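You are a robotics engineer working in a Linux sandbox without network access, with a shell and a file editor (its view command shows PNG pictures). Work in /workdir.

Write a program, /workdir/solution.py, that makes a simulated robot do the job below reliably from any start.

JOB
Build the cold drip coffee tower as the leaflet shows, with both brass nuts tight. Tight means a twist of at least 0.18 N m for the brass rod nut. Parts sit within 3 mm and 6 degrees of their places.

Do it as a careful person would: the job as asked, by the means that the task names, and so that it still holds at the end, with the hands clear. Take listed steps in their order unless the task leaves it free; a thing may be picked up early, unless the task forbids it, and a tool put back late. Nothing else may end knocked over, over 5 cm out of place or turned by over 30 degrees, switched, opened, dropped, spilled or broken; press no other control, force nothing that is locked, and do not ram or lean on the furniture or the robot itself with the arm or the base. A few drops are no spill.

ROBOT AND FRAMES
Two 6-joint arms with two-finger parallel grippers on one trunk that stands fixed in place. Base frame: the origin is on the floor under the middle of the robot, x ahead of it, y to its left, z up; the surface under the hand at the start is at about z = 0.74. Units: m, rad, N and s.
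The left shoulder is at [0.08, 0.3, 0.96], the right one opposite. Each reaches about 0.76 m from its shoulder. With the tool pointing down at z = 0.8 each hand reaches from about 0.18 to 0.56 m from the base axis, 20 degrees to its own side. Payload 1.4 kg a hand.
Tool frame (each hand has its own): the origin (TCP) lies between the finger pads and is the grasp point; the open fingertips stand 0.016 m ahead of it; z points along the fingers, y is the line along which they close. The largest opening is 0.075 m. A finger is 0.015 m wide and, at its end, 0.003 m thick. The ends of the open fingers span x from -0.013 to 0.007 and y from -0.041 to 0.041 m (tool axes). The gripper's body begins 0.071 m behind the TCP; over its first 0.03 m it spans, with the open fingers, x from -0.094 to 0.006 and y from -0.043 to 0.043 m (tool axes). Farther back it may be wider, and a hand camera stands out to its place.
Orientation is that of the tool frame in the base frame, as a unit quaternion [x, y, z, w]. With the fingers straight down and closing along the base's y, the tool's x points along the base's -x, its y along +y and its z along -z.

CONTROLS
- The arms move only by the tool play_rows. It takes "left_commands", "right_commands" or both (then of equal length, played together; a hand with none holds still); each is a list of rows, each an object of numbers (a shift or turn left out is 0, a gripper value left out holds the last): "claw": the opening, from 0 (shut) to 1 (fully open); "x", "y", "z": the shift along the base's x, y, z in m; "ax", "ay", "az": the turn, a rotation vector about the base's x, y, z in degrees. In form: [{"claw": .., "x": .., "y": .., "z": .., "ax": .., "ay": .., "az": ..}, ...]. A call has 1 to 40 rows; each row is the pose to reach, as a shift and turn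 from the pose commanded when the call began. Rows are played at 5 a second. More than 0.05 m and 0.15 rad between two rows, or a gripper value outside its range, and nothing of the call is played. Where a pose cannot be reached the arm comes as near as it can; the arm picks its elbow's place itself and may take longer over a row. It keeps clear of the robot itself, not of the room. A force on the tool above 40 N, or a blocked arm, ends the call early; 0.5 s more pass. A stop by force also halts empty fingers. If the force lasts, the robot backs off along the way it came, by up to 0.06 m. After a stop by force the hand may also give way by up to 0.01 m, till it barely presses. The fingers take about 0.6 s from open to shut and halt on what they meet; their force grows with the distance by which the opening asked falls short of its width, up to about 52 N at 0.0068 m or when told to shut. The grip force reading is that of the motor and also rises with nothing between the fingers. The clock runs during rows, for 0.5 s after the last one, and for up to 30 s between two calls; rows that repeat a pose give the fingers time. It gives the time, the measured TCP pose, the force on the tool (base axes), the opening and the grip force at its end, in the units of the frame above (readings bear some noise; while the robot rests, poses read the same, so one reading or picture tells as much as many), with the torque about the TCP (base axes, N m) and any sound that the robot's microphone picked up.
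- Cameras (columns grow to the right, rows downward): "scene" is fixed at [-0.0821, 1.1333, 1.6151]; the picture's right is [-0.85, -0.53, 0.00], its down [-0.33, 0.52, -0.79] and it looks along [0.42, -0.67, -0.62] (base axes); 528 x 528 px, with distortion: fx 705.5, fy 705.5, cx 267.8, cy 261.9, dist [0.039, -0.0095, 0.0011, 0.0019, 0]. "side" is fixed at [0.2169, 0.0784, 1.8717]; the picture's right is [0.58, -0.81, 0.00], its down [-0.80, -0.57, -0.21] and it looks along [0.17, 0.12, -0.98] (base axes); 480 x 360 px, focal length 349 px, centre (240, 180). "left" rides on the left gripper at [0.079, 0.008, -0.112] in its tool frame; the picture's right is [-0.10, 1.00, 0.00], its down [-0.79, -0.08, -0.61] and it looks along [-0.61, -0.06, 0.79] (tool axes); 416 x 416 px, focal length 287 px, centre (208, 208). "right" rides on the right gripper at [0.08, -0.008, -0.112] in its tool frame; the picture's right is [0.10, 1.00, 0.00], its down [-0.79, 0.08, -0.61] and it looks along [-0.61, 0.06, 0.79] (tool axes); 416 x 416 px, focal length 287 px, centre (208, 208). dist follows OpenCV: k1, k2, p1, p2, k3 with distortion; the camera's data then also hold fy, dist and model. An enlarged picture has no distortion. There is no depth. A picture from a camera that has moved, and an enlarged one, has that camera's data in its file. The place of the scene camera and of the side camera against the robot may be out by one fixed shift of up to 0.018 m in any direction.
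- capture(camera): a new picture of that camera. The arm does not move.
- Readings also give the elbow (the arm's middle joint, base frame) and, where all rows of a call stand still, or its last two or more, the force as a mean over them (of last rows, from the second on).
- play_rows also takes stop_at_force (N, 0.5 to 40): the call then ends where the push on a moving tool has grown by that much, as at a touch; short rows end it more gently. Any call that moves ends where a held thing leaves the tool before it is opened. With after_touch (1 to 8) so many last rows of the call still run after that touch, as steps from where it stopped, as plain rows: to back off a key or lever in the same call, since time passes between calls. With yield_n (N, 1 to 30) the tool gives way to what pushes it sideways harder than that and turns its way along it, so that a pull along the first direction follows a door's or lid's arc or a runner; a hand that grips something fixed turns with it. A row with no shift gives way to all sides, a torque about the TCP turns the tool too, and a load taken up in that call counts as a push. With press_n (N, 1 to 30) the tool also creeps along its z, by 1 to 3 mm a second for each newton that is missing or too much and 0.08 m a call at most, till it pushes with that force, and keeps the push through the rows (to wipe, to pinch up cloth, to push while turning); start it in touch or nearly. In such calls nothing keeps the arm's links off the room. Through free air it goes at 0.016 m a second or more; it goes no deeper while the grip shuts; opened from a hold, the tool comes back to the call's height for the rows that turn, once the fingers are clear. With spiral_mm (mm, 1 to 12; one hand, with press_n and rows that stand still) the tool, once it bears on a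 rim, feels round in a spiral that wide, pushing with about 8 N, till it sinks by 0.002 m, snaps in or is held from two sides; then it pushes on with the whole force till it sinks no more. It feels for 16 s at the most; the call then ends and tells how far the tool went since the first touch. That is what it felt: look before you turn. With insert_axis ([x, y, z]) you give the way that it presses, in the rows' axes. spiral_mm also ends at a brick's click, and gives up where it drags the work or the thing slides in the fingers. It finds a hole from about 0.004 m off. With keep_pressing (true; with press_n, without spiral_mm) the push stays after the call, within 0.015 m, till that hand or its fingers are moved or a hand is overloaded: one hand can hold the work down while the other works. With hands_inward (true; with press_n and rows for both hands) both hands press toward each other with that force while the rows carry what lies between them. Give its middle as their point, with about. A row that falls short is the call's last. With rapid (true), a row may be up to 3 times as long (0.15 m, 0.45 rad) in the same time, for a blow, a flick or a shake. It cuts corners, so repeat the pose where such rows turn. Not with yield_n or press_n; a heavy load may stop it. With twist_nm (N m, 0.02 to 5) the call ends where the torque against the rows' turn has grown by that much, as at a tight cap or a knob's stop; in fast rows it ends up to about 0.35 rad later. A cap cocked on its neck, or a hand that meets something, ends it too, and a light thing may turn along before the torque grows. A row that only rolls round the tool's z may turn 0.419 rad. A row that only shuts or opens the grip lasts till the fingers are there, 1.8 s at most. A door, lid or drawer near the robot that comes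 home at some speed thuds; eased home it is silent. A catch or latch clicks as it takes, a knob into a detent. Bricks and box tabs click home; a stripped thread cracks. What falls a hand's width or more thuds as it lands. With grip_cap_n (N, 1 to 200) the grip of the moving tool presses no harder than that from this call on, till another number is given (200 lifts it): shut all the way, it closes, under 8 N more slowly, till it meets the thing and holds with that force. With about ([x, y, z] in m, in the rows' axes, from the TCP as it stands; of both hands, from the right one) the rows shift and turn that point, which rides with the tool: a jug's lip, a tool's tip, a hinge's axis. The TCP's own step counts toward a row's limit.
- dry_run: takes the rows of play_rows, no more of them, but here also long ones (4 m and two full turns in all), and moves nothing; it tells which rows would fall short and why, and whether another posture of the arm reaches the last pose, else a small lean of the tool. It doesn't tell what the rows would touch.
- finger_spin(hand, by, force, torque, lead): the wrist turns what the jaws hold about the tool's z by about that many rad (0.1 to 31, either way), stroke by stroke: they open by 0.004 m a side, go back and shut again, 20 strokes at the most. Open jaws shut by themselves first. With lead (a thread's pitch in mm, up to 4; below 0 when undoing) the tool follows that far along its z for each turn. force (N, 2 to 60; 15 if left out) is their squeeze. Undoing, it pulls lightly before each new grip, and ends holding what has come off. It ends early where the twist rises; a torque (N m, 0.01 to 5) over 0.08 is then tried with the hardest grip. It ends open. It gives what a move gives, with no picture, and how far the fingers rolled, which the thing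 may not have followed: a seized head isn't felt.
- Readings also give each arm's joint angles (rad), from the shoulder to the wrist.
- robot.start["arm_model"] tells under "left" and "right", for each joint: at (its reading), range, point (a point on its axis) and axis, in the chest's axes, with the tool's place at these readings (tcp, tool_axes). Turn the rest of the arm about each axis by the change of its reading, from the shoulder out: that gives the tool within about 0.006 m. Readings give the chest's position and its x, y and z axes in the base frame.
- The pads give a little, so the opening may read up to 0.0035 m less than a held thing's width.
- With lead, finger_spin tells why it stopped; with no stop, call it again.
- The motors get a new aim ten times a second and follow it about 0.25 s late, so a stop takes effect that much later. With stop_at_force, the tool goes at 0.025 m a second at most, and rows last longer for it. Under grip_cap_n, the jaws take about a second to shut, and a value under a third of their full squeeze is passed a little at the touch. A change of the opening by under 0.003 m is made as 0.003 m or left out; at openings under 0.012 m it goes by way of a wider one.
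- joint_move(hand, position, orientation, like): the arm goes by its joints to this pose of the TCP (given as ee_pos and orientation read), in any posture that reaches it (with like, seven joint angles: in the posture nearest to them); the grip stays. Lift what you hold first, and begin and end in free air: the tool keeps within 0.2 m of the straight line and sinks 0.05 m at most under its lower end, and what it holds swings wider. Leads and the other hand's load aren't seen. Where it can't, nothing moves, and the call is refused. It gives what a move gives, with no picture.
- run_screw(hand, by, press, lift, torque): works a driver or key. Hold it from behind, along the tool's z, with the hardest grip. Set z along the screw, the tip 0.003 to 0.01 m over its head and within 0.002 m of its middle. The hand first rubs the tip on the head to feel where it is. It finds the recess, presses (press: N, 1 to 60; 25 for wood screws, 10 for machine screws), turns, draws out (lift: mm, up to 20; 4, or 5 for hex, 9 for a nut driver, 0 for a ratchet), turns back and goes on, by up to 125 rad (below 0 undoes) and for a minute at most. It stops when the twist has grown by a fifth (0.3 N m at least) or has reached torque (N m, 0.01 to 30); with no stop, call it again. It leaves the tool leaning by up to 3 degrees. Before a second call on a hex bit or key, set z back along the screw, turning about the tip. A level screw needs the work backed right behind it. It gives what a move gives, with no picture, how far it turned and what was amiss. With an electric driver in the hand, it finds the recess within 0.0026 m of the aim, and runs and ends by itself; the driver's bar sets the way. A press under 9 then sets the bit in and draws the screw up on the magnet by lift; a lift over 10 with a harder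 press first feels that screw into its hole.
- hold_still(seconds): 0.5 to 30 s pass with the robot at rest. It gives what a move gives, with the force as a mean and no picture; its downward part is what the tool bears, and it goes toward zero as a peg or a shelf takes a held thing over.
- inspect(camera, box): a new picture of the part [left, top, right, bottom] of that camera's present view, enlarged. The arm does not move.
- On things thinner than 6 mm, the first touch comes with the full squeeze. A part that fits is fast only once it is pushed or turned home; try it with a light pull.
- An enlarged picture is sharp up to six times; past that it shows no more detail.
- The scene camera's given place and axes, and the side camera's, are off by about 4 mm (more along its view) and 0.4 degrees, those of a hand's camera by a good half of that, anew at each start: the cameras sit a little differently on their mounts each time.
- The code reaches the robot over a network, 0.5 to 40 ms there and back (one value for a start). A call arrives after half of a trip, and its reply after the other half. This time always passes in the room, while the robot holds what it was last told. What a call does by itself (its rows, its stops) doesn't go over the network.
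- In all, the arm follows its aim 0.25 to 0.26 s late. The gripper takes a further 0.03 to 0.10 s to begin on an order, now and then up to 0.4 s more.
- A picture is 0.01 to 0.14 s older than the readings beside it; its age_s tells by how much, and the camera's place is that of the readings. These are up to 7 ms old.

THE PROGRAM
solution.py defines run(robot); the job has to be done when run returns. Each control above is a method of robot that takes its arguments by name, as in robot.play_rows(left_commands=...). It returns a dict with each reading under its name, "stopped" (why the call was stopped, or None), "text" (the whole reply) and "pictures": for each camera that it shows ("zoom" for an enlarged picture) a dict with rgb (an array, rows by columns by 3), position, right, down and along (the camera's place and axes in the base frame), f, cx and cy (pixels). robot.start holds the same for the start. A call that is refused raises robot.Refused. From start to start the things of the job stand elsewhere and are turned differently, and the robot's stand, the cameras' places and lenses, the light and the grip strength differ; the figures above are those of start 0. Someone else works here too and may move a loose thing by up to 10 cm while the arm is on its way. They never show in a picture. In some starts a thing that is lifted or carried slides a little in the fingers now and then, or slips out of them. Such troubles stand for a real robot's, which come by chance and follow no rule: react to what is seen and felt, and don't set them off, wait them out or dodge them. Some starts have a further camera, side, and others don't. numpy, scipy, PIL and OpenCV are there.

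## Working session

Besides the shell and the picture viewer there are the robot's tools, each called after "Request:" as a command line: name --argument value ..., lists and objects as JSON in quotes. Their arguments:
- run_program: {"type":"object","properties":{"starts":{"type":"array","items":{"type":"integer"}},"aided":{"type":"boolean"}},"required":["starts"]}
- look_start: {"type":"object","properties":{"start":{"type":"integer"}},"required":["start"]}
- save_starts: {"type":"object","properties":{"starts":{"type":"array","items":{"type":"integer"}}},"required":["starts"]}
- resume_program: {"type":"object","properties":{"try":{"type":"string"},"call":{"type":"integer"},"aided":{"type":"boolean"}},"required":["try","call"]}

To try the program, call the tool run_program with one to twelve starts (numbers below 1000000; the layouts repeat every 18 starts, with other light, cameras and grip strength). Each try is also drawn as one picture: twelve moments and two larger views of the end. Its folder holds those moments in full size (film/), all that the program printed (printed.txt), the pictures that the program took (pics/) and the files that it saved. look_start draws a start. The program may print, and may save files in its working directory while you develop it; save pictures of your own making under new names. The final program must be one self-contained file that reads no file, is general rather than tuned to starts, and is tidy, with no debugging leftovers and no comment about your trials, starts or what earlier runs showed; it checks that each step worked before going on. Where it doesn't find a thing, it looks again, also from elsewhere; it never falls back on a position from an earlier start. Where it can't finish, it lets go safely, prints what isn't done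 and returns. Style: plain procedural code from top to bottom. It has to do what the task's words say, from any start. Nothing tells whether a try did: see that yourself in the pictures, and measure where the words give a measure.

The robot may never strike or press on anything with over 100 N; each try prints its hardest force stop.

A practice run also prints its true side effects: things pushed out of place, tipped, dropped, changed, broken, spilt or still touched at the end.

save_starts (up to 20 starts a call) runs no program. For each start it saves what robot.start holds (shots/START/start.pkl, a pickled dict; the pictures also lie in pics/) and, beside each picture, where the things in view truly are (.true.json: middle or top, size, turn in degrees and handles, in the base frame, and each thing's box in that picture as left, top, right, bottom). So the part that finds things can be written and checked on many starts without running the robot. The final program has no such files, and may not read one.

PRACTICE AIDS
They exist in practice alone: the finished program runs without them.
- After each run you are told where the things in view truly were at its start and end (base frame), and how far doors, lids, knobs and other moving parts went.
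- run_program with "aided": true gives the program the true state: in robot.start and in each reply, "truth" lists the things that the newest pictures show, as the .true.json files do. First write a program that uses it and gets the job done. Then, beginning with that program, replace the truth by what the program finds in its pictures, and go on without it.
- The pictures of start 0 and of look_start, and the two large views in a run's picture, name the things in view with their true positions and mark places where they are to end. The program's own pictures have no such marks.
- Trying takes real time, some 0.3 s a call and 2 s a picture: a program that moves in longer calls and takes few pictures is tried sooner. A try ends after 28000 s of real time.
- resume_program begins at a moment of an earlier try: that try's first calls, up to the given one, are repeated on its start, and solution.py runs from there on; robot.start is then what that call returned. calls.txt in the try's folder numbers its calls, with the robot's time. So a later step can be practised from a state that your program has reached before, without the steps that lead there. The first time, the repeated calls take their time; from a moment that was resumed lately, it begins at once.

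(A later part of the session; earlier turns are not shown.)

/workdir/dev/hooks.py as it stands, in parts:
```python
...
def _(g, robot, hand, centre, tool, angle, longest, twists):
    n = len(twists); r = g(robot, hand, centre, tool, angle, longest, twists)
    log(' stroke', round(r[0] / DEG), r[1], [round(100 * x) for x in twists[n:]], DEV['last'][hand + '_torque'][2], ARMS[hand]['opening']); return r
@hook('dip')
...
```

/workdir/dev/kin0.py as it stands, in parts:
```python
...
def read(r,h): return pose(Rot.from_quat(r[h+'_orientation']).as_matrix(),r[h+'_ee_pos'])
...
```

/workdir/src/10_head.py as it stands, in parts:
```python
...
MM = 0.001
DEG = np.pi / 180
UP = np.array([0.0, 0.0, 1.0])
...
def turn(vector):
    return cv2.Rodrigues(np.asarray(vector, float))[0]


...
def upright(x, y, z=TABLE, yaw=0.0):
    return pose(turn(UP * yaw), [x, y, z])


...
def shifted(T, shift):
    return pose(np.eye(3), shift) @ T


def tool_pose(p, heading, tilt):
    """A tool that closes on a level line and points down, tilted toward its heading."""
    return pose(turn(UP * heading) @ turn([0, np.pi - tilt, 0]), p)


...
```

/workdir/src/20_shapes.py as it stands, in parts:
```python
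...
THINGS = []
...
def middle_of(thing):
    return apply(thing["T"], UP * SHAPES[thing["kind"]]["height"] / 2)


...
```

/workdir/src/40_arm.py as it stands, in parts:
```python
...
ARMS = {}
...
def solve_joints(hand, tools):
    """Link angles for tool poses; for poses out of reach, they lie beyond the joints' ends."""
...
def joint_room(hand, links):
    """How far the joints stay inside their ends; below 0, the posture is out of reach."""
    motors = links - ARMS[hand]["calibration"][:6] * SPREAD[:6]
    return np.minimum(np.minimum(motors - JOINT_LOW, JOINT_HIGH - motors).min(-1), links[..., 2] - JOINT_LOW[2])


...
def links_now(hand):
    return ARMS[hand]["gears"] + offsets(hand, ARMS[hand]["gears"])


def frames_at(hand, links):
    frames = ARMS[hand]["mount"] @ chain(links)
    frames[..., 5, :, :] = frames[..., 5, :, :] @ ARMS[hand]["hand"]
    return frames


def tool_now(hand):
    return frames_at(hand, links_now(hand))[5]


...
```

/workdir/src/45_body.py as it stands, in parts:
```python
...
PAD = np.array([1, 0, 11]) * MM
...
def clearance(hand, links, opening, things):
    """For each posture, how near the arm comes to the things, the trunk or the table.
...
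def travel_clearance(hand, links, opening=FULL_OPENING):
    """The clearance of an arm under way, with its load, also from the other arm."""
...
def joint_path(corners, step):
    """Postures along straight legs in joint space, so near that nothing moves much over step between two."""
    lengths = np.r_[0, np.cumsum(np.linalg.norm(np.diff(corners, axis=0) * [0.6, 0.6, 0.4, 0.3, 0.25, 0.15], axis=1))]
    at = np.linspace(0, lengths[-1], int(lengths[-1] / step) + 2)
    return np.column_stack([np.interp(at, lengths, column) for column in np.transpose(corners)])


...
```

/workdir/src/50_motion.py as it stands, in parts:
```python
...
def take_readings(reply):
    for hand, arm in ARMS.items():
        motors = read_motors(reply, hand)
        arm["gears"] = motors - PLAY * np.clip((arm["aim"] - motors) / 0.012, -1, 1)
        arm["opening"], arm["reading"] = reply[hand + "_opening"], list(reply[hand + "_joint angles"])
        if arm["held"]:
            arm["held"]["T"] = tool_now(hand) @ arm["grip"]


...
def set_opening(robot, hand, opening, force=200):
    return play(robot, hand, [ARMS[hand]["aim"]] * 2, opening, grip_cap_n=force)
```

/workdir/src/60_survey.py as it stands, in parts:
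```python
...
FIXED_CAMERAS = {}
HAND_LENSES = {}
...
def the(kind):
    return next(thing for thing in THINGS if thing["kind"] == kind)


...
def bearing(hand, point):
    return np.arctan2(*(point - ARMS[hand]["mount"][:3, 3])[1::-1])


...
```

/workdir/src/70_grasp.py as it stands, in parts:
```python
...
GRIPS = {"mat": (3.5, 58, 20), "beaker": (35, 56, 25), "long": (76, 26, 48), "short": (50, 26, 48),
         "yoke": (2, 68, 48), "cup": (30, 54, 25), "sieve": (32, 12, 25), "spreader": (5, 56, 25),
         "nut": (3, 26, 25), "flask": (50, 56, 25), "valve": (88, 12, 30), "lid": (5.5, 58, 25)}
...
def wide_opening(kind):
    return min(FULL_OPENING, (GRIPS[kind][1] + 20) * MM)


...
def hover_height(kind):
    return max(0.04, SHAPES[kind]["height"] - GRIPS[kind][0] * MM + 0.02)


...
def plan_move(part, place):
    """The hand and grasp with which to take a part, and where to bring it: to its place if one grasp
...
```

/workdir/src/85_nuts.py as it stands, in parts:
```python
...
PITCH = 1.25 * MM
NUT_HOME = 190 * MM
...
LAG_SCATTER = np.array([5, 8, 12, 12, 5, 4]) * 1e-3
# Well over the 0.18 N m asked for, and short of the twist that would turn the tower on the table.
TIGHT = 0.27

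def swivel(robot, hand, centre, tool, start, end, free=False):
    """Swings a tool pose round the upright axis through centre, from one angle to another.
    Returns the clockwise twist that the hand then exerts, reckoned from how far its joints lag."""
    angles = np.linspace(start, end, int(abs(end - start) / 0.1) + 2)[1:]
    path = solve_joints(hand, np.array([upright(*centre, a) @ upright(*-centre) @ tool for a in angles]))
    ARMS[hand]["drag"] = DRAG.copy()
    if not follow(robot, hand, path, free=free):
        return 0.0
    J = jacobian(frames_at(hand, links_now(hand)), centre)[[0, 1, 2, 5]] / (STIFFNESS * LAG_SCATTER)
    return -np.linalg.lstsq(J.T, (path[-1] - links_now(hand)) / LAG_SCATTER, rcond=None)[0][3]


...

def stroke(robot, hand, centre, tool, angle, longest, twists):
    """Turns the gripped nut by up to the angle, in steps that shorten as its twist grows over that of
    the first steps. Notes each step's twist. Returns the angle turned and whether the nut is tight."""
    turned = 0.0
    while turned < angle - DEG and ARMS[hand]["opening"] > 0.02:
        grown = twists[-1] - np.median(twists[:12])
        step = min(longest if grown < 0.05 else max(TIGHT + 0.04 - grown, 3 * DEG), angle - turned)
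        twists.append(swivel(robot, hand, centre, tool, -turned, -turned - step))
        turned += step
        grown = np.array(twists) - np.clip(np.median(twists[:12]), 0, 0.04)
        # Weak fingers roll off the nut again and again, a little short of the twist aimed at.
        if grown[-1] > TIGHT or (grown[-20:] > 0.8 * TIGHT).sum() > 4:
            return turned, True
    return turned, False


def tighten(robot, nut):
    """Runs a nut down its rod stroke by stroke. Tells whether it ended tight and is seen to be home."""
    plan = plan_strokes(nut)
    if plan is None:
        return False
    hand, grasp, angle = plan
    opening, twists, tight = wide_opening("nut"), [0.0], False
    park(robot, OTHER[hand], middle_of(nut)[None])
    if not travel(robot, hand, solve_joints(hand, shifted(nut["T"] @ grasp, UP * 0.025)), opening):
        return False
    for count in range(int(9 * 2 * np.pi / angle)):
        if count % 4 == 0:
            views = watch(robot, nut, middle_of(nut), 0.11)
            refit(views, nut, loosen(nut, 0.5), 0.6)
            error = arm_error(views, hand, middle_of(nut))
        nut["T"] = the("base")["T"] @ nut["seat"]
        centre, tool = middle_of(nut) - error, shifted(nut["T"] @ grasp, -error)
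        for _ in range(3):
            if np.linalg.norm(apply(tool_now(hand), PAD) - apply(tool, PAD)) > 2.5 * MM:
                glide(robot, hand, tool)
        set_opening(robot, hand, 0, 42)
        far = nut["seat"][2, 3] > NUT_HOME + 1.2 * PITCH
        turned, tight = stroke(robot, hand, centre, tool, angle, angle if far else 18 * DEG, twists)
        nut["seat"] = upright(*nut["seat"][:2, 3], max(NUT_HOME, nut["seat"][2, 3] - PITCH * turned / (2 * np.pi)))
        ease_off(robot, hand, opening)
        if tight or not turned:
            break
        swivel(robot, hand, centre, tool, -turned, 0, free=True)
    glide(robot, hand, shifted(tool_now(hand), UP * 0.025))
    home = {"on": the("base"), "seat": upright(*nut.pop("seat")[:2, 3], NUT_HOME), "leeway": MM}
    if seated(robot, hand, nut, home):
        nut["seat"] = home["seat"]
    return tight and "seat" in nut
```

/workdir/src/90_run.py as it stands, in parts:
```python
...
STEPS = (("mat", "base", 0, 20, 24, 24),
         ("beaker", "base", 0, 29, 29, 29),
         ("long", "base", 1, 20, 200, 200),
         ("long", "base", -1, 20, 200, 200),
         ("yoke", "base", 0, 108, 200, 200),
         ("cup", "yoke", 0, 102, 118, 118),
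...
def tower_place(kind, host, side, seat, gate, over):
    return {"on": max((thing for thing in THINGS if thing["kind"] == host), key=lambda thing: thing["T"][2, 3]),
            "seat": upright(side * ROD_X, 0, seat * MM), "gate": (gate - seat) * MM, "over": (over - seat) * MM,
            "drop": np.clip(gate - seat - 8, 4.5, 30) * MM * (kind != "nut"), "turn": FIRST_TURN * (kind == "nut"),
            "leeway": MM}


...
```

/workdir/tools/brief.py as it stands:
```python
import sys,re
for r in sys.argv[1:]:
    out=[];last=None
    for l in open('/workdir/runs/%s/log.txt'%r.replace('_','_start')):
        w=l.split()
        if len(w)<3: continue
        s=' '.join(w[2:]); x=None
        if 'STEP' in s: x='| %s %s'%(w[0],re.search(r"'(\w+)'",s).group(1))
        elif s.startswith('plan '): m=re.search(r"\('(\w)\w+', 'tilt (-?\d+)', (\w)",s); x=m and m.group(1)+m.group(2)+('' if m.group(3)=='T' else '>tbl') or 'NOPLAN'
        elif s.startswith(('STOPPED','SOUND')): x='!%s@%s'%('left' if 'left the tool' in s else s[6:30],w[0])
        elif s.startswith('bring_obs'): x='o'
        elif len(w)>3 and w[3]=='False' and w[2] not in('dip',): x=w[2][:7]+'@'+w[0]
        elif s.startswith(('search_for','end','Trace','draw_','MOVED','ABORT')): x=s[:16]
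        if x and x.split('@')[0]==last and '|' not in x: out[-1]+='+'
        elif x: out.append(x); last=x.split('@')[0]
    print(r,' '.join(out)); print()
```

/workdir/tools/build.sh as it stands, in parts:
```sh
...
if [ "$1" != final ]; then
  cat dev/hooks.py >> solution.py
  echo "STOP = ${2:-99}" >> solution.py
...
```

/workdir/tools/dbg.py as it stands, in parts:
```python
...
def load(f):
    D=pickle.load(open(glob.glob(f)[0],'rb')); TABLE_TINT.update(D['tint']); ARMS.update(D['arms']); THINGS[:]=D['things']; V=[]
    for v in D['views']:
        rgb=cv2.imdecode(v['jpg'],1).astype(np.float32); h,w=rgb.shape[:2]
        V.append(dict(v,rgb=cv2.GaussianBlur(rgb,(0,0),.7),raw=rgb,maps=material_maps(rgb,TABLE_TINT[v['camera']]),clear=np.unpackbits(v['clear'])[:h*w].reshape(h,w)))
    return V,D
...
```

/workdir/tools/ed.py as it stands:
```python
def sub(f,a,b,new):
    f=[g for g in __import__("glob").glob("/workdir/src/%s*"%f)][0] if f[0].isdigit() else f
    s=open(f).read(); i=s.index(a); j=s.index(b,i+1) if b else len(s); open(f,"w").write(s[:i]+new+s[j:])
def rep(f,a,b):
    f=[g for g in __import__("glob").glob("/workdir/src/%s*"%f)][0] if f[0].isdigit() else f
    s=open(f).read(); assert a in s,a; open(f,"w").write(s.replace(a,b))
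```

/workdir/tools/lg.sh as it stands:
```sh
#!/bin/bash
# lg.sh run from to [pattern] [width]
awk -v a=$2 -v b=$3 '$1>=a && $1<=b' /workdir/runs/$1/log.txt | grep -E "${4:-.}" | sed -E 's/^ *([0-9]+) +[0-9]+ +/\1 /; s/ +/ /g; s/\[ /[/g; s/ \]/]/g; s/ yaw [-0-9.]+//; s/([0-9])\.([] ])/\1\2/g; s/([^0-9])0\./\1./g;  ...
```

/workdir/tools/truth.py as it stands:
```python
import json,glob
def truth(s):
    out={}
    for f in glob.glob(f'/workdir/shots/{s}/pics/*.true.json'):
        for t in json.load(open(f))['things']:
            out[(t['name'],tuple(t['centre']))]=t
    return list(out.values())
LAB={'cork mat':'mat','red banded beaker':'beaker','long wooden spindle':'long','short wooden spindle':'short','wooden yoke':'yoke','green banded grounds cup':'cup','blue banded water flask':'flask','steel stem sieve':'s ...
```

Request:
run_program --starts '[1,9,11,15,17]' --aided true

```text
start 1: the program ran to its end; ended at 2200 s after 1268 calls; force stops 0; side effects: none; picture: runs/020_start1/film.png
truly, at the start (base frame, m): cork mat middle [0.338, -0.002, 0.744], turned -73.0 degrees; red banded beaker middle [0.508, -0.578, 0.772], turned -11.0 degrees; long wooden spindle middle [0.629, 0.201, 0.784], turned -93.0 degrees; short wooden spindle middle [0.491, 0.235, 0.771], turned 106.0 degrees; wooden yoke middle [0.543, 0.064, 0.745], turned -78.0 degrees; long wooden spindle middle [0.786, -0.529, 0.784], turned -64.0 degrees; short wooden spindle middle [0.59, -0.482, 0.771], turned -74.0 degrees; wooden yoke middle [0.391, -0.327, 0.745], turned -158.0 degrees; green banded grounds cup middle [0.413, 0.125, 0.768], turned 120.0 degrees; blue banded water flask middle [0.689, 0.15, 0.783], turned -176.0 degrees; steel stem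 sieve middle [0.553, -0.289, 0.761], turned -153.0 degrees; white drip spreader middle [0.615, -0.41, 0.747], turned -120.0 degrees; blue drip valve middle [0.417, -0.617, 0.792], turned 126.0 degrees; wooden flask lid middle [0.32, 0.24, 0.747], turned 85.0 degrees; brass rod nut middle [0.592, -0.091, 0.748], turned 45.0 degrees; brass rod nut middle [0.427, 0.0, 0.748], turned -1.0 degrees
truly, at the end (base frame, m): cork mat middle [0.5, -0.142, 0.764], turned -125.0 degrees; red banded beaker middle [0.501, -0.142, 0.801], turned 51.0 degrees; long wooden spindle middle [0.506, -0.072, 0.804], turned -158.0 degrees; short wooden spindle middle [0.506, -0.072, 0.889], turned 67.0 degrees; wooden yoke middle [0.501, -0.143, 0.925], turned -94.0 degrees; long wooden spindle middle [0.496, -0.213, 0.804], turned -63.0 degrees; short wooden spindle middle [0.496, -0.213, 0.889], turned -52.0 degrees; wooden yoke middle [0.5, -0.143, 0.853], turned -94.0 degrees; green banded grounds cup middle [0.499, -0.143, 0.87], turned 67.0 degrees; blue banded water flask middle [0.689, 0.15, 0.783], turned -176.0 degrees; steel stem sieve middle [0.498, -0.143, 0.867], turned 137.0 degrees; white drip spreader middle [0.498, -0.143, 0.899], turned -76.0 degrees; blue drip valve middle [0.417, -0.617, 0.792], turned 126.0 degrees; wooden flask lid middle [0.32, 0.24, 0.747], turned 85.0 degrees; brass rod nut middle [0.496, -0.212, 0.938], turned 35.0 degrees; brass rod nut middle [0.506, -0.073, 0.938], turned -22.0 degrees
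step 12 1268  2200 end real 6051 cpu 307 mem 330

start 9: the program ran to its end; ended at 288 s after 108 calls; force stops 0; side effects: none; picture: runs/020_start9/film.png
truly, at the start (base frame, m): cork mat middle [0.268, 0.229, 0.744], turned 127.0 degrees; red banded beaker middle [0.558, -0.328, 0.772], turned 78.0 degrees; long wooden spindle middle [0.417, 0.332, 0.784], turned -72.0 degrees; short wooden spindle middle [0.531, 0.403, 0.771], turned 48.0 degrees; wooden yoke middle [0.411, 0.199, 0.745], turned -75.0 degrees; long wooden spindle middle [0.522, -0.175, 0.784], turned 39.0 degrees; short wooden spindle middle [0.344, -0.481, 0.771], turned 82.0 degrees; wooden yoke middle [0.399, -0.317, 0.745], turned 109.0 degrees; green banded grounds cup middle [0.271, 0.077, 0.768], turned -116.0 degrees; blue banded water flask middle [0.578, 0.334, 0.783], turned -2.0 degrees; steel stem sieve middle [0.525, -0.492, 0.761], turned 129.0 degrees; white drip spreader middle [0.271, -0.233, 0.747], turned -39.0 degrees; blue drip valve middle [0.578, -0.011, 0.792], turned 156.0 degrees; wooden flask lid middle [0.779, 0.215, 0.747], turned 58.0 degrees; brass rod nut middle [0.37, -0.191, 0.748], turned 167.0 degrees; brass rod nut middle [0.583, -0.203, 0.748], turned -158.0 degrees
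truly, at the end (base frame, m): cork mat middle [0.455, -0.04, 0.764], turned 57.0 degrees; red banded beaker middle [0.558, -0.328, 0.772], turned 78.0 degrees; long wooden spindle middle [0.417, 0.332, 0.784], turned -72.0 degrees; short wooden spindle middle [0.531, 0.403, 0.771], turned 48.0 degrees; wooden yoke middle [0.411, 0.199, 0.745], turned -75.0 degrees; long wooden spindle middle [0.522, -0.175, 0.784], turned 39.0 degrees; short wooden spindle middle [0.344, -0.481, 0.771], turned 82.0 degrees; wooden yoke middle [0.399, -0.317, 0.745], turned 109.0 degrees; green banded grounds cup middle [0.271, 0.077, 0.768], turned -116.0 degrees; blue banded water flask middle [0.578, 0.334, 0.783], turned -2.0 degrees; steel stem sieve middle [0.525, -0.492, 0.761], turned 129.0 degrees; white drip spreader middle [0.271, -0.233, 0.747], turned -39.0 degrees; blue drip valve middle [0.578, -0.011, 0.792], turned 156.0 degrees; wooden flask lid middle [0.779, 0.215, 0.747], turned 58.0 degrees; brass rod nut middle [0.37, -0.191, 0.748], turned 167.0 degrees; brass rod nut middle [0.583, -0.203, 0.748], turned -158.0 degrees
Not done: beaker, long, long, yoke, cup, sieve, spreader, short, short, yoke, nut, nut, flask, valve, lid
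step 1  108   288 end real 627 cpu 225 mem 333

start 11: the program ran to its end; ended at 1625 s after 946 calls; force stops 0; side effects: ct nut1 is still touched; picture: runs/020_start11/film.png
truly, at the start (base frame, m): cork mat middle [0.323, -0.055, 0.744], turned -15.0 degrees; red banded beaker middle [0.268, -0.459, 0.772], turned 13.0 degrees; long wooden spindle middle [0.579, 0.208, 0.784], turned 99.0 degrees; short wooden spindle middle [0.586, 0.01, 0.771], turned -17.0 degrees; wooden yoke middle [0.469, 0.251, 0.745], turned 82.0 degrees; long wooden spindle middle [0.363, -0.311, 0.784], turned 19.0 degrees; short wooden spindle middle [0.675, -0.41, 0.771], turned 13.0 degrees; wooden yoke middle [0.622, -0.288, 0.745], turned -54.0 degrees; green banded grounds cup middle [0.275, -0.205, 0.768], turned -45.0 degrees; blue banded water flask middle [0.481, 0.075, 0.783], turned -113.0 degrees; steel stem sieve middle [0.438, -0.29, 0.761], turned -28.0 degrees; white drip spreader middle [0.405, -0.492, 0.747], turned 155.0 degrees; blue drip valve middle [0.519, -0.492, 0.792], turned 43.0 degrees; wooden flask lid middle [0.367, 0.39, 0.747], turned -123.0 degrees; brass rod nut middle [0.279, 0.132, 0.748], turned 47.0 degrees; brass rod nut middle [0.395, 0.111, 0.748], turned -68.0 degrees
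truly, at the end (base frame, m): cork mat middle [0.455, -0.089, 0.765], turned -57.0 degrees; red banded beaker middle [0.454, -0.09, 0.802], turned 72.0 degrees; long wooden spindle middle [0.454, -0.02, 0.804], turned 76.0 degrees; short wooden spindle middle [0.453, -0.02, 0.889], turned 7.0 degrees; wooden yoke middle [0.453, -0.09, 0.925], turned 90.0 degrees; long wooden spindle middle [0.454, -0.16, 0.804], turned 44.0 degrees; short wooden spindle middle [0.454, -0.16, 0.889], turned 42.0 degrees; wooden yoke middle [0.454, -0.089, 0.853], turned 90.0 degrees; green banded grounds cup middle [0.453, -0.089, 0.87], turned 13.0 degrees; blue banded water flask middle [0.481, 0.075, 0.783], turned -113.0 degrees; steel stem sieve middle [0.452, -0.089, 0.868], turned 2.0 degrees; white drip spreader middle [0.452, -0.089, 0.899], turned -145.0 degrees; blue drip valve middle [0.519, -0.492, 0.792], turned 43.0 degrees; wooden flask lid middle [0.367, 0.39, 0.747], turned -123.0 degrees; brass rod nut middle [0.454, -0.02, 0.938], turned -52.0 degrees; brass rod nut middle [0.395, 0.111, 0.748], turned -68.0 degrees
step 11  946  1625 end real 4361 cpu 212 mem 334

start 15: the program ran to its end; ended at 395 s after 250 calls; force stops 0; side effects: none; picture: runs/020_start15/film.png
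truly, at the start (base frame, m): cork mat middle [0.77, 0.404, 0.744], turned -161.0 degrees; red banded beaker middle [0.677, -0.45, 0.772], turned -125.0 degrees; long wooden spindle middle [0.709, 0.175, 0.784], turned 0.0 degrees; short wooden spindle middle [0.535, 0.412, 0.771], turned 174.0 degrees; wooden yoke middle [0.593, 0.262, 0.745], turned 94.0 degrees; long wooden spindle middle [0.535, -0.334, 0.784], turned 172.0 degrees; short wooden spindle middle [0.46, -0.352, 0.771], turned 43.0 degrees; wooden yoke middle [0.643, -0.205, 0.745], turned 75.0 degrees; green banded grounds cup middle [0.485, -0.043, 0.768], turned -122.0 degrees; blue banded water flask middle [0.476, 0.093, 0.783], turned -175.0 degrees; steel stem sieve middle [0.472, -0.163, 0.761], turned -13.0 degrees; white drip spreader middle [0.473, -0.249, 0.747], turned 142.0 degrees; blue drip valve middle [0.567, -0.453, 0.792], turned 54.0 degrees; wooden flask lid middle [0.455, 0.281, 0.747], turned -123.0 degrees; brass rod nut middle [0.715, 0.119, 0.748], turned 5.0 degrees; brass rod nut middle [0.469, 0.167, 0.748], turned 84.0 degrees
truly, at the end (base frame, m): cork mat middle [0.769, 0.404, 0.744], turned -161.0 degrees; red banded beaker middle [0.677, -0.45, 0.772], turned -125.0 degrees; long wooden spindle middle [0.709, 0.175, 0.784], turned 0.0 degrees; short wooden spindle middle [0.535, 0.412, 0.771], turned 174.0 degrees; wooden yoke middle [0.593, 0.262, 0.745], turned 94.0 degrees; long wooden spindle middle [0.535, -0.334, 0.784], turned 172.0 degrees; short wooden spindle middle [0.46, -0.352, 0.771], turned 43.0 degrees; wooden yoke middle [0.643, -0.205, 0.745], turned 75.0 degrees; green banded grounds cup middle [0.485, -0.043, 0.768], turned -122.0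 degrees; blue banded water flask middle [0.476, 0.093, 0.783], turned -175.0 degrees; steel stem sieve middle [0.472, -0.163, 0.761], turned -13.0 degrees; white drip spreader middle [0.473, -0.249, 0.747], turned 142.0 degrees; blue drip valve middle [0.567, -0.453, 0.792], turned 54.0 degrees; wooden flask lid middle [0.455, 0.281, 0.747], turned -123.0 degrees; brass rod nut middle [0.715, 0.119, 0.748], turned 5.0 degrees; brass rod nut middle [0.469, 0.167, 0.748], turned 84.0 degrees
Not done: mat, beaker, long, long, yoke, cup, sieve, spreader, short, short, yoke, nut, nut, flask, valve, lid
step 0  250   395 end real 542 cpu 88 mem 321

start 17: the program ran to its end; ended at 2366 s after 1416 calls; force stops 0; side effects: none; picture: runs/020_start17/film.png
truly, at the start (base frame, m): cork mat middle [0.262, -0.058, 0.744], turned 57.0 degrees; red banded beaker middle [0.312, -0.517, 0.772], turned -81.0 degrees; long wooden spindle middle [0.524, 0.028, 0.784], turned -34.0 degrees; short wooden spindle middle [0.767, 0.141, 0.771], turned -174.0 degrees; wooden yoke middle [0.424, 0.068, 0.745], turned -94.0 degrees; long wooden spindle middle [0.635, -0.262, 0.784], turned 98.0 degrees; short wooden spindle middle [0.488, -0.435, 0.771], turned 35.0 degrees; wooden yoke middle [0.579, -0.594, 0.745], turned 57.0 degrees; green banded grounds cup middle [0.395, 0.287, 0.768], turned -109.0 degrees; blue banded water flask middle [0.621, 0.067, 0.783], turned 75.0 degrees; steel stem sieve middle [0.357, -0.25, 0.761], turned -59.0 degrees; white drip spreader middle [0.397, -0.463, 0.747], turned -2.0 degrees; blue drip valve middle [0.585, -0.079, 0.792], turned -19.0 degrees; wooden flask lid middle [0.499, 0.286, 0.747], turned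 -93.0 degrees; brass rod nut middle [0.373, -0.385, 0.748], turned -132.0 degrees; brass rod nut middle [0.548, -0.218, 0.748], turned 55.0 degrees
truly, at the end (base frame, m): cork mat middle [0.455, -0.14, 0.764], turned -9.0 degrees; red banded beaker middle [0.454, -0.141, 0.801], turned 52.0 degrees; long wooden spindle middle [0.454, -0.07, 0.804], turned -47.0 degrees; short wooden spindle middle [0.454, -0.07, 0.889], turned 160.0 degrees; wooden yoke middle [0.454, -0.14, 0.853], turned -90.0 degrees; long wooden spindle middle [0.454, -0.21, 0.804], turned 107.0 degrees; short wooden spindle middle [0.454, -0.21, 0.889], turned 71.0 degrees; wooden yoke middle [0.454, -0.14, 0.925], turned 90.0 degrees; green banded grounds cup middle [0.453, -0.141, 0.87], turned -163.0 degrees; blue banded water flask middle [0.453, -0.139, 0.957], turned 29.0 degrees; steel stem sieve middle [0.452, -0.141, 0.867], turned -28.0 degrees; white drip spreader middle [0.453, -0.141, 0.899], turned 47.0 degrees; blue drip valve middle [0.452, -0.14, 0.97], turned -60.0 degrees; wooden flask lid middle [0.454, -0.14, 1.001], turned -140.0 degrees; brass rod nut middle [0.455, -0.21, 0.938], turned -100.0 degrees; brass rod nut middle [0.454, -0.07, 0.938], turned 53.0 degrees
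step 15 1416  2366 end real 5814 cpu 433 mem 336
```

```bash
cd /workdir; python3 tools/brief.py 020_1 020_9 020_11 020_15 020_17; tools/lg.sh 020_start17 600 1000 'strok|tigh|seat|TRUTH' 90 | head -70
```

```text
020_1 r32>tbl | 101 mat r18 o | 149 beaker r25 travel@151 pick@151 r25 travel@151 pick@151 r25 travel@151 pick@151 r56 travel@151 pick@151 r25 travel@151 pick@151 r56 find_ag@155 o | 190 long l60 o | 250 long r80 o | 311 yoke r25 o | 357 cup r32 o | 400 sieve r25 MOVED pick@407 r32 o | 460 spreader r39 o | 509 short l48 o | 560 short r39 o | 601 yoke r39 o | 649 nut r32 o !left@883++ | 937 nut r26 o !left@1138++++++++++ tighten@1246 !left@1258+ ABORT end real 6051 cp

020_9 | 75 mat r25 o | 105 beaker r18 travel@107 pick@107 r18 travel@107 pick@107 r18 travel@107 pick@107 r18 travel@107 pick@107 r18 travel@107 pick@107 r11 travel@107 pick@107 r11 travel@107 pick@107 r56 travel@107 pick@107 r56 travel@107 pick@107 r56 travel@107 pick@107 end real 627 cpu

020_11 | 76 mat r18 o | 118 beaker r11 o | 174 long l60 o lower@204 | 238 long l60 o | 295 yoke r32 o | 345 cup l39 o | 391 sieve r25 o | 450 spreader r25 o | 490 short l44 o | 529 short r44 o | 569 yoke l39 o | 615 nut r32 o !left@864+++ ABORT end real 4361 cp

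020_15 | 75 mat NOPLAN draw_nearer True search_for True NOPLAN draw_nearer True search_for True NOPLAN draw_nearer True search_for True NOPLAN draw_nearer True search_for True NOPLAN draw_nearer True search_for True NOPLAN draw_nearer True search_for True NOPLAN draw_nearer True search_for True NOPLAN draw_nearer True search_for True NOPLAN draw_nearer True search_for True NOPLAN draw_nearer True end real 542 cpu

020_17 | 75 mat r18 o | 108 beaker r18 travel@110 pick@110 r11 travel@110 pick@110 r11 travel@110 pick@110 r18 travel@110 pick@110 r18 travel@110 pick@110 r11 travel@110 pick@110 r11 travel@110 pick@110 r4 travel@110 pick@110 r4 o | 145 long l60 o | 188 long r60 o | 239 yoke r25 o | 283 cup r56 o | 322 sieve r25 o++ seated@372 r19 o++ | 431 spreader r25 o | 465 short l68 o lower@505+ | 567 short r32 o | 609 yoke r39 o | 661 nut r25 o+ !left@875 | 887 nut r18 o | 1095 flask l48 o poise@1162 line_up@1162 poise@1188 line_up@1188 poise@1214 line_up@1214 poise@1240 line_up@1240 put@1241 find_to@1250+ r25 MOVED pick@1272 r25 o | 1307 valve r39 o | 1355 lid l52 o end real 5814 cp

609 TRUTH short wooden spindle [.454, -.21, .889] [.858, .92] 0 70.0
609 seated T
661 TRUTH wooden yoke [.454, -.14, .925] [.92, .93] 0 90.0
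661 seated T
704 TRUTH brass rod nut [.455, -.07, .945] [.937, .953] 0 21.0
704 seated T
704 strokes ('right', 'tilt 25', 96)
712 stroke 96 F [4] .11 .0251
717 stroke 96 F [11] .1 .0251
723 stroke 96 F [2, 9] .16 .0247
730 stroke 96 F [3, 5] .07 .0243
737 stroke 96 F [8] .12 .0243
742 stroke 96 F [8] .06 .0247
747 stroke 96 F [7] .08 .0251
752 stroke 96 F [7] .1 .0251
759 stroke 96 F [6] .11 .0247
764 stroke 96 F [9] .09 .0243
770 stroke 96 F [8] .14 .0243
775 stroke 96 F [9] .05 .0247
782 stroke 96 F [10] .09 .0251
787 stroke 96 F [11] .11 .0251
792 stroke 96 F [9] .08 .0243
798 stroke 96 F [8] .13 .0243
806 stroke 96 F [10] .08 .0247
811 stroke 96 F [5] .07 .0247
816 stroke 96 F [10] .12 .0251
827 stroke 96 F [8, 3, 4, 3, 5, -3] .09 .0247
839 stroke 96 F [3, 2, 3, 6, 8, 4] .12 .0243
850 stroke 96 F [2, 3, 1, 7, 9, 5] .13 .0243
865 stroke 96 F [12, 22, 27, 27, 25, 12, 28, 30, 22, 15, 5] .05 .0243
875 stroke 76 F [24, 16, 9, 24, 15, 0] .02 .0
882 stroke 18 T [26] .44 .0247
887 TRUTH brass rod nut [.454, -.07, .938] [.93, .946] 0 53.0
887 seated T
887 tighten T
921 TRUTH brass rod nut [.455, -.21, .945] [.937, .953] 0 -130.0
921 seated T
921 strokes ('right', 'tilt 18', 120)
932 stroke 120 F [2] .08 .0247
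939 stroke 120 F [4] .1 .0243
946 stroke 120 F [3] .11 .0243
953 stroke 120 F [4] .03 .0243
962 stroke 120 F [6] .09 .0243
969 stroke 120 F [5] .11 .0243
976 stroke 120 F [7] .14 .0243
983 stroke 120 F [1] .02 .0243
992 stroke 120 F [3] .1 .0243
999 stroke 120 F [5] .07 .0243
```

```bash
cd /workdir && tools/lg.sh 020_start17 1040 1095 'strok|tigh|STOP' 120; tools/lg.sh 020_start17 880 883 'open' 120; echo; tools/lg.sh 020_start11 820 946 'strok|tigh' 120;  tools/lg.sh 020_start11 660 700 'open|strokes' 120 | head -3; echo; tools/lg.sh 020_start1 850 937 'strok|tigh' 120;  tools/lg.sh 020_start1 1100 1200 'strok|tigh' 120; tools/lg.sh 020_start1 960 1000 'open|strokes' 120 | head -3
```

```text
1048 stroke 120 F [-2, 4, -2, -1, 1, 3, 0] .09 .0243
1063 stroke 120 F [0, 2, 2, 2, -2, -1, 2] .08 .0243
1078 stroke 120 F [0, -2, 0, 3, 15, 28, 29, 23, 17, 7] .14 .0247
1090 stroke 73 T [26, 19, 9, 25, 20, 11, 27] .42 .0243
1095 tighten T
881 opening (0, 42) .0247 38.6

823 stroke 96 F [2, 0, -4, 3, 2, 1] .04 .0244
836 stroke 96 F [4, 0, -1, 0, 4, 0] .06 .0244
851 stroke 96 F [11, 20, 23, 26, 21, 15, 15, 21, 14, 12] .11 .0244
864 stroke 77 F [23, 19, 16, 11, 20, 4, 0] .01 .0
878 stroke 76 F [25, 20, 9, 19, 20, 9, 0] -.01 .0
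890 stroke 76 F [27, 20, 13, 14, 20, 9, 0] .01 .0
906 stroke 96 F [8, 14, 16, 12, 17, 19, 24, 23, 22] .21 .0244
922 stroke 96 F [27, 21, 15, 9, 22, 15, 15, 26, 18, 12, 24] .36 .0244
936 stroke 67 F [22, 24, 17, 7, 19, 14, 0] .0 .0
666 opening (0, 42) .0249 35.1
669 opening (.046,) .0459 .0
674 opening (0, 42) .0249 35.0

860 stroke 96 F [5, -1, -1, 1, 2, -1] .04 .0248
872 stroke 96 F [5, 10, 6, 22, 17, 12, 23] .33 .0243
883 stroke 59 F [14, 19, 9, 18, 15, 0] -.02 .0
899 stroke 96 F [21, 17, 10, 21, 20, 12, 16, 22, 17, 11] .09 .0248
910 stroke 84 F [11, 17, 9, 20, 18, 7, 0] -.07 .0
921 stroke 76 F [22, 20, 17, 11, 24, 9, 0] -.07 .0005
932 stroke 51 T [26, 29, 26, 26, 23, 15, 31] .35 .0243
937 tighten T
1102 stroke 96 F [-3, 2, 1, 3, 5, 3] .01 .0248
1114 stroke 96 F [0, 3, -2, 1, 1, 5] .1 .0243
1124 stroke 96 F [3, 1, -1, 0, 2, 6] .08 .0243
1138 stroke 95 F [6, 17, 21, 19, 16, 5, 19, 17, 10, 0] -.03 .0
1146 stroke 64 F [12, 3, 2, 0] -.01 .0
1157 stroke 69 F [15, -3, 20, 2, 0] .02 .0
1167 stroke 69 F [19, 8, 18, 18, 3, 0] -.04 .0
1178 stroke 67 F [22, 15, 9, 22, 21, 5, 0] -.02 .0
1184 stroke 36 F [-3, 0] .0 .0
1198 stroke 69 F [19, 7, 14, 22, 3, 0] .01 .0
976 opening (.036000000000000004,) .0355 .0
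981 strokes ('right', 'tilt 25', 96)
989 opening (0, 42) .0248 37.7
```

```bash
cd /workdir && cat > /tmp/e.py <<'E'
exec(open('/workdir/tools/ed.py').read())
rep('50','''list(reply[hand + "_joint angles"])
''','''list(reply[hand + "_joint angles"])
        arm["torque"] = reply[hand + "_torque"]
''')
rep('85','TIGHT = 0.27','TIGHT = 0.26')
rep('85','''Returns the clockwise twist that the hand then exerts, reckoned from how far its joints lag."""''','''Returns the clockwise twist that the hand then exerts: the mean of its reading and what its joints' lag tells."""''')
rep('85','''    return -np.linalg.lstsq(J.T, (path[-1] - links_now(hand)) / LAG_SCATTER, rcond=None)[0][3]''','''    load = np.linalg.lstsq(J.T, (links_now(hand) - path[-1]) / LAG_SCATTER, rcond=None)[0]
    return (load[3] + ARMS[hand]["torque"][2]) / 2''')
sub('85','def stroke(','def tighten','''def stroke(robot, hand, centre, tool, angle, longest, twists):
    """Turns the gripped nut by up to the angle, in steps that shorten as its twist grows over that of the
    first steps, till it is tight or the fingers begin to roll off it. Notes each step's twist.
    Returns the angle turned and the most that the twist grew."""
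    turned = grown = peak = 0.0
    while turned < angle - DEG and ARMS[hand]["opening"] > 0.02 and grown < TIGHT and (peak < 0.15 or grown > peak - 0.03):
        step = min(longest if grown < 0.05 else max(TIGHT + 0.04 - grown, 3 * DEG), angle - turned)
        twists.append(swivel(robot, hand, centre, tool, -turned, -turned - step))
        turned += step
        grown = twists[-1] - np.clip(np.median(twists[:24]), 0.03, 0.08)
        peak = max(peak, grown)
    return turned, peak


''')
rep('85','opening, twists, tight = wide_opening("nut"), [0.0], False','opening, twists, peaks, tight = wide_opening("nut"), [], np.zeros(5), False')
sub('85','        set_opening(robot, hand, 0, 42)','        nut["seat"] = upright','''        far = nut["seat"][2, 3] > NUT_HOME + 1.2 * PITCH
        set_opening(robot, hand, 0, 36 if far else 200)
        turned, peak = stroke(robot, hand, centre, tool, angle, angle if far else 18 * DEG, twists)
        peaks = np.r_[peaks[1:], peak]
        # Weak fingers roll off the nut again and again, a little short of the twist aimed at.
        tight = peaks[-2:].min() > TIGHT or np.median(peaks) > 0.8 * TIGHT
''')
rep('85','if tight or not turned:','if tight or not turned or peaks.min() > 0.15:')
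rep('dev/hooks.py',"round(r[0] / DEG), r[1],","round(r[0] / DEG), round(r[1], 2),")
E
python3 /tmp/e.py; tools/lg.sh 020_start15 75 112 . 150; cat > /tmp/p.py <<'E'
exec(open('/workdir/tools/dbg.py').read())
M=pickle.load(open('runs/020_start15/moves.pkl','rb'))
for m in M:
    if 85<m['call']<92: print(m['call'],len(m['path']),m['q0'],m['path'][-1],m['q1'])
a,t,c,f,h,_,_=pickle.load(open('runs/020_start9/state02.pkl','rb')); ARMS.update(a); THINGS[:]=t; FIXED_CAMERAS.update(f); HAND_LENSES.update(h)
hand='right'; q=links_now(hand); print(q,ARMS[hand]['opening'])
for z in np.arange(0,.2,.02):
    l=solve_joints(hand,shifted(tool_now(hand),UP*z))[None]; print(round(z,2),[round(travel_clearance(hand,l,o)[0]*1e3) for o in (.075,.068,0)],'%.2f'%joint_room(hand,l)[0],end='; ')
print()
for z in np.arange(0,.2,.02):
    l=solve_joints(hand,tool_now(hand)@upright(0,0,-z))[None]; print(round(z,2),[round(travel_clearance(hand,l,o)[0]*1e3) for o in (.075,.068,0)],'%.2f'%joint_room(hand,l)[0],end='; ')
E
python3 /tmp/p.py
```

```text
75 stock before [] leaf .40 base .83 yoke .96 yoke .97 long 1.00 long .99 shor 1.00 shor .98 lid .82 mat 1.00 spre .84 valv .88 flas .79 beak .79 cup 
75 stock after []
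75 cal left [21.6 9.8 -7.8 25.2 -10.9 -29.6 3.4 3.7 -.8 0 -13.2 .2 1.8 .3 -1.1 .5 1.8 -.2 17.9 0 3.5]
75 cal right [10.4 11.9 -13.2 -60.6 -51.5 9 -3.2 -4.3 1 -6 -14.1 .1 1.5 -.8 -1.4 1.9 2.4 .2 16.3 3.4 79.1]
75 base (array([806.1, -48.7]), np.float64(-2.8)) (array([613.5, 24.1]), np.float64(91.3)) ['scene', 'side']
75 ==== STEP 0 ('mat', 'base', 0, 20, 24, 24) real 252
75 plan mat [770.9 424.3 740] None .6s
79 refit mat 2 [396.5 -166.2 0] lean [0 0] moved [-.2 -0 0 0 0 0] le 1.00/1.0 [1.9 -.5 -.9] sc 1.00/.8 [-0 0 -0]
81 refit mat 1 [397.8 -165.4 0] lean [0 0] moved [-.8 1.3 0 0 0 0] le 1.00/.9 [1.3 0 -.7]
82 poise T 1 [-.2 1.1 0 -.1 -.2 .2] h 10.8 el .97
85 dip T 3 .6 dq [0 14 2 0 0 0] lag [-8 42 -6 12 9 10]
87 draw_nearer T
91 find_again T
91 search_for T
91 plan mat [770.6 424.2 740] None 1.4s
94 refit mat 2 [396.5 -165.8 0] lean [0 0] moved [-.3 0 0 0 0 0] le 1.00/1.0 [2.2 -.7 -.6] sc .98/.8 [-0 .1 -0]
96 refit mat 1 [397.5 -165.3 0] lean [0 0] moved [-.6 .9 0 0 0 0] le 1.00/.9 [1.5 .4 -.8]
98 poise T 2 [-.5 -.2 0 -.1 .7 0] h 6.6 el .95
101 dip T 3 .6 dq [1 9 0 0 0 0] lag [-6 36 4 3 9 8]
103 draw_nearer T
107 find_again T
107 search_for T
107 plan mat [770.5 424.2 740] None .5s
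110 refit mat 2 [396.6 -165.7 0] lean [0 0] moved [-.2 .1 0 0 0 0] le 1.00/1.0 [2.2 -2.3 -.4] sc 1.00/.8 [-0 .1 -0]
112 refit mat 1 [398.5 -165 0] lean [0 0] moved [-.8 1.9 0 0 0 0] le 1.00/.9 [1.2 -.1 -1]
86 12 [ 0.1   1.32  0.97 -0.12 -0.06  1.01] [ 0.09  1.17  1.39 -0.35 -0.06  1.  ] [ 0.1   1.17  1.38 -0.41 -0.07  1.  ]
87 5 [ 0.1   1.17  1.38 -0.41 -0.07  1.  ] [ 0.1   1.07  1.41 -0.33 -0.07  1.  ] [ 0.1   1.08  1.42 -0.34 -0.07  1.  ]
[0.62 0.69 1.55 0.57 0.26 0.6 ] 0.068
0.0 [-2, 1, 13] 1.01; 0.02 [-2, 1, 13] 0.95; 0.04 [-2, 1, 14] 0.88; 0.06 [-2, 2, 22] 0.81; 0.08 [5, 8, 29] 0.74; 0.1 [13, 16, 40] 0.67; 0.12 [21, 24, 40] 0.59; 0.14 [24, 27, 40] 0.51; 0.16 [33, 36, 40] 0.42; 0.18 [40, 40, 40] 0.33; 
0.0 [-2, 1, 13] 1.01; 0.02 [-3, 1, 14] 0.97; 0.04 [-3, 1, 16] 0.92; 0.06 [1, 4, 25] 0.86; 0.08 [11, 13, 37] 0.81; 0.1 [25, 27, 40] 0.75; 0.12 [39, 40, 40] 0.68; 0.14 [40, 40, 40] 0.62; 0.16 [40, 40, 40] 0.55; 0.18 [40, 40, 40] 0.48; 
```

```bash
cd /workdir && cat > /tmp/p.py <<'E'
exec(open('/workdir/tools/dbg.py').read())
for f,kind in (('020_start9/state02','lid'),('020_start15/state00','mat'),('018_start9/state00','lid')):
    a,t,c,f,h,_,_=pickle.load(open('runs/%s.pkl'%f,'rb')); ARMS.update(a); THINGS[:]=t; FIXED_CAMERAS.update(f); HAND_LENSES.update(h)
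    p=the(kind); hand='left'; b=bearing(hand,middle_of(p)); print(kind,np.linalg.norm((p['T']-ARMS[hand]['mount'])[:2,3]))
    for tilt in (52,54,55,56,58):
      for sh in (0,6,12,18):
        T=tool_pose(p['T'][:3,3]+UP*(GRIPS[kind][0]+6)*MM,b,tilt*DEG)@upright(*-PAD)@upright(0,0,0); T=shifted(T,-turn(UP*b)[:,0]*sh*MM); q=solve_joints(hand,T)
        print(tilt,sh,'el %.2f free %.0f'%(q[2],clearance(hand,q[None],.075,THINGS)[0]*1e3),end=' | ')
      print()
a,t,c,f,h,_,_=pickle.load(open('runs/020_start9/state02.pkl','rb')); ARMS.update(a); THINGS[:]=t
p=the('beaker'); p.pop('failed'); hand,g,_=plan_move(p,tower_place(*STEPS[1])); goal=solve_joints(hand,shifted(p['T']@g,UP*hover_height('beaker')))
print(goal,travel_clearance(hand,goal[None]),links_now('left'))
way=np.array([links_now(hand),solve_joints(hand,shifted(tool_now(hand),UP*.16)),solve_joints(hand,shifted(p['T']@g,UP*.2)),goal]); path=joint_path(way,.012)
print((travel_clearance(hand,path)*1e3).round()[:20], (frames_at(hand,path)[:16:2,5,:3,3]*1e3).round())
E
python3 /tmp/p.py
```

```text
lid 0.7418187939879841
52 0 el 0.24 free 13 | 52 6 el 0.24 free 12 | 52 12 el 0.24 free 12 | 52 18 el 0.24 free 12 | 
54 0 el 0.24 free 7 | 54 6 el 0.24 free 7 | 54 12 el 0.24 free 7 | 54 18 el 0.24 free 6 | 
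55 0 el 0.24 free 4 | 55 6 el 0.24 free 4 | 55 12 el 0.24 free 4 | 55 18 el 0.24 free 4 | 
56 0 el 0.24 free 2 | 56 6 el 0.24 free 1 | 56 12 el 0.24 free 1 | 56 18 el 0.24 free 1 | 
58 0 el 0.24 free -4 | 58 6 el 0.24 free -4 | 58 12 el 0.24 free -5 | 58 18 el 0.24 free -5 | 
mat 0.7176870106823222
52 0 el 0.24 free 10 | 52 6 el 0.24 free 9 | 52 12 el 0.24 free 9 | 52 18 el 0.51 free 8 | 
54 0 el 0.24 free 4 | 54 6 el 0.24 free 4 | 54 12 el 0.51 free 4 | 54 18 el 0.65 free 4 | 
55 0 el 0.24 free 1 | 55 6 el 0.41 free 1 | 55 12 el 0.59 free 1 | 55 18 el 0.71 free 1 | 
56 0 el 0.24 free -2 | 56 6 el 0.51 free -2 | 56 12 el 0.65 free -2 | 56 18 el 0.75 free -2 | 
58 0 el 0.51 free -7 | 58 6 el 0.64 free -7 | 58 12 el 0.75 free -7 | 58 18 el 0.83 free -7 | 
lid 0.7413694622201137
52 0 el 0.24 free 13 | 52 6 el 0.24 free 12 | 52 12 el 0.24 free 12 | 52 18 el 0.24 free 12 | 
54 0 el 0.24 free 7 | 54 6 el 0.24 free 7 | 54 12 el 0.24 free 7 | 54 18 el 0.24 free 6 | 
55 0 el 0.24 free 4 | 55 6 el 0.24 free 4 | 55 12 el 0.24 free 4 | 55 18 el 0.24 free 4 | 
56 0 el 0.24 free 2 | 56 6 el 0.24 free 1 | 56 12 el 0.24 free 1 | 56 18 el 0.24 free 1 | 
58 0 el 0.24 free -4 | 58 6 el 0.24 free -4 | 58 12 el 0.24 free -5 | 58 18 el 0.24 free -5 | 
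[-0.08  0.82  1.22  0.79  0.01  0.03] [0.02] [ 1.3  -0.46  1.95  1.39  0.   -0.01]
[-2. -2. -2. -3. -4. -4. -5. -5. -5. -4. -5. -3.  2.  5.  9. 12. 16. 20. 22. 24.] [[450. -51. 819.]
 [453. -49. 832.]
 [455. -48. 846.]
 [457. -46. 860.]
 [458. -45. 874.]
 [459. -45. 888.]
 [459. -45. 902.]
 [459. -45. 916.]]
```

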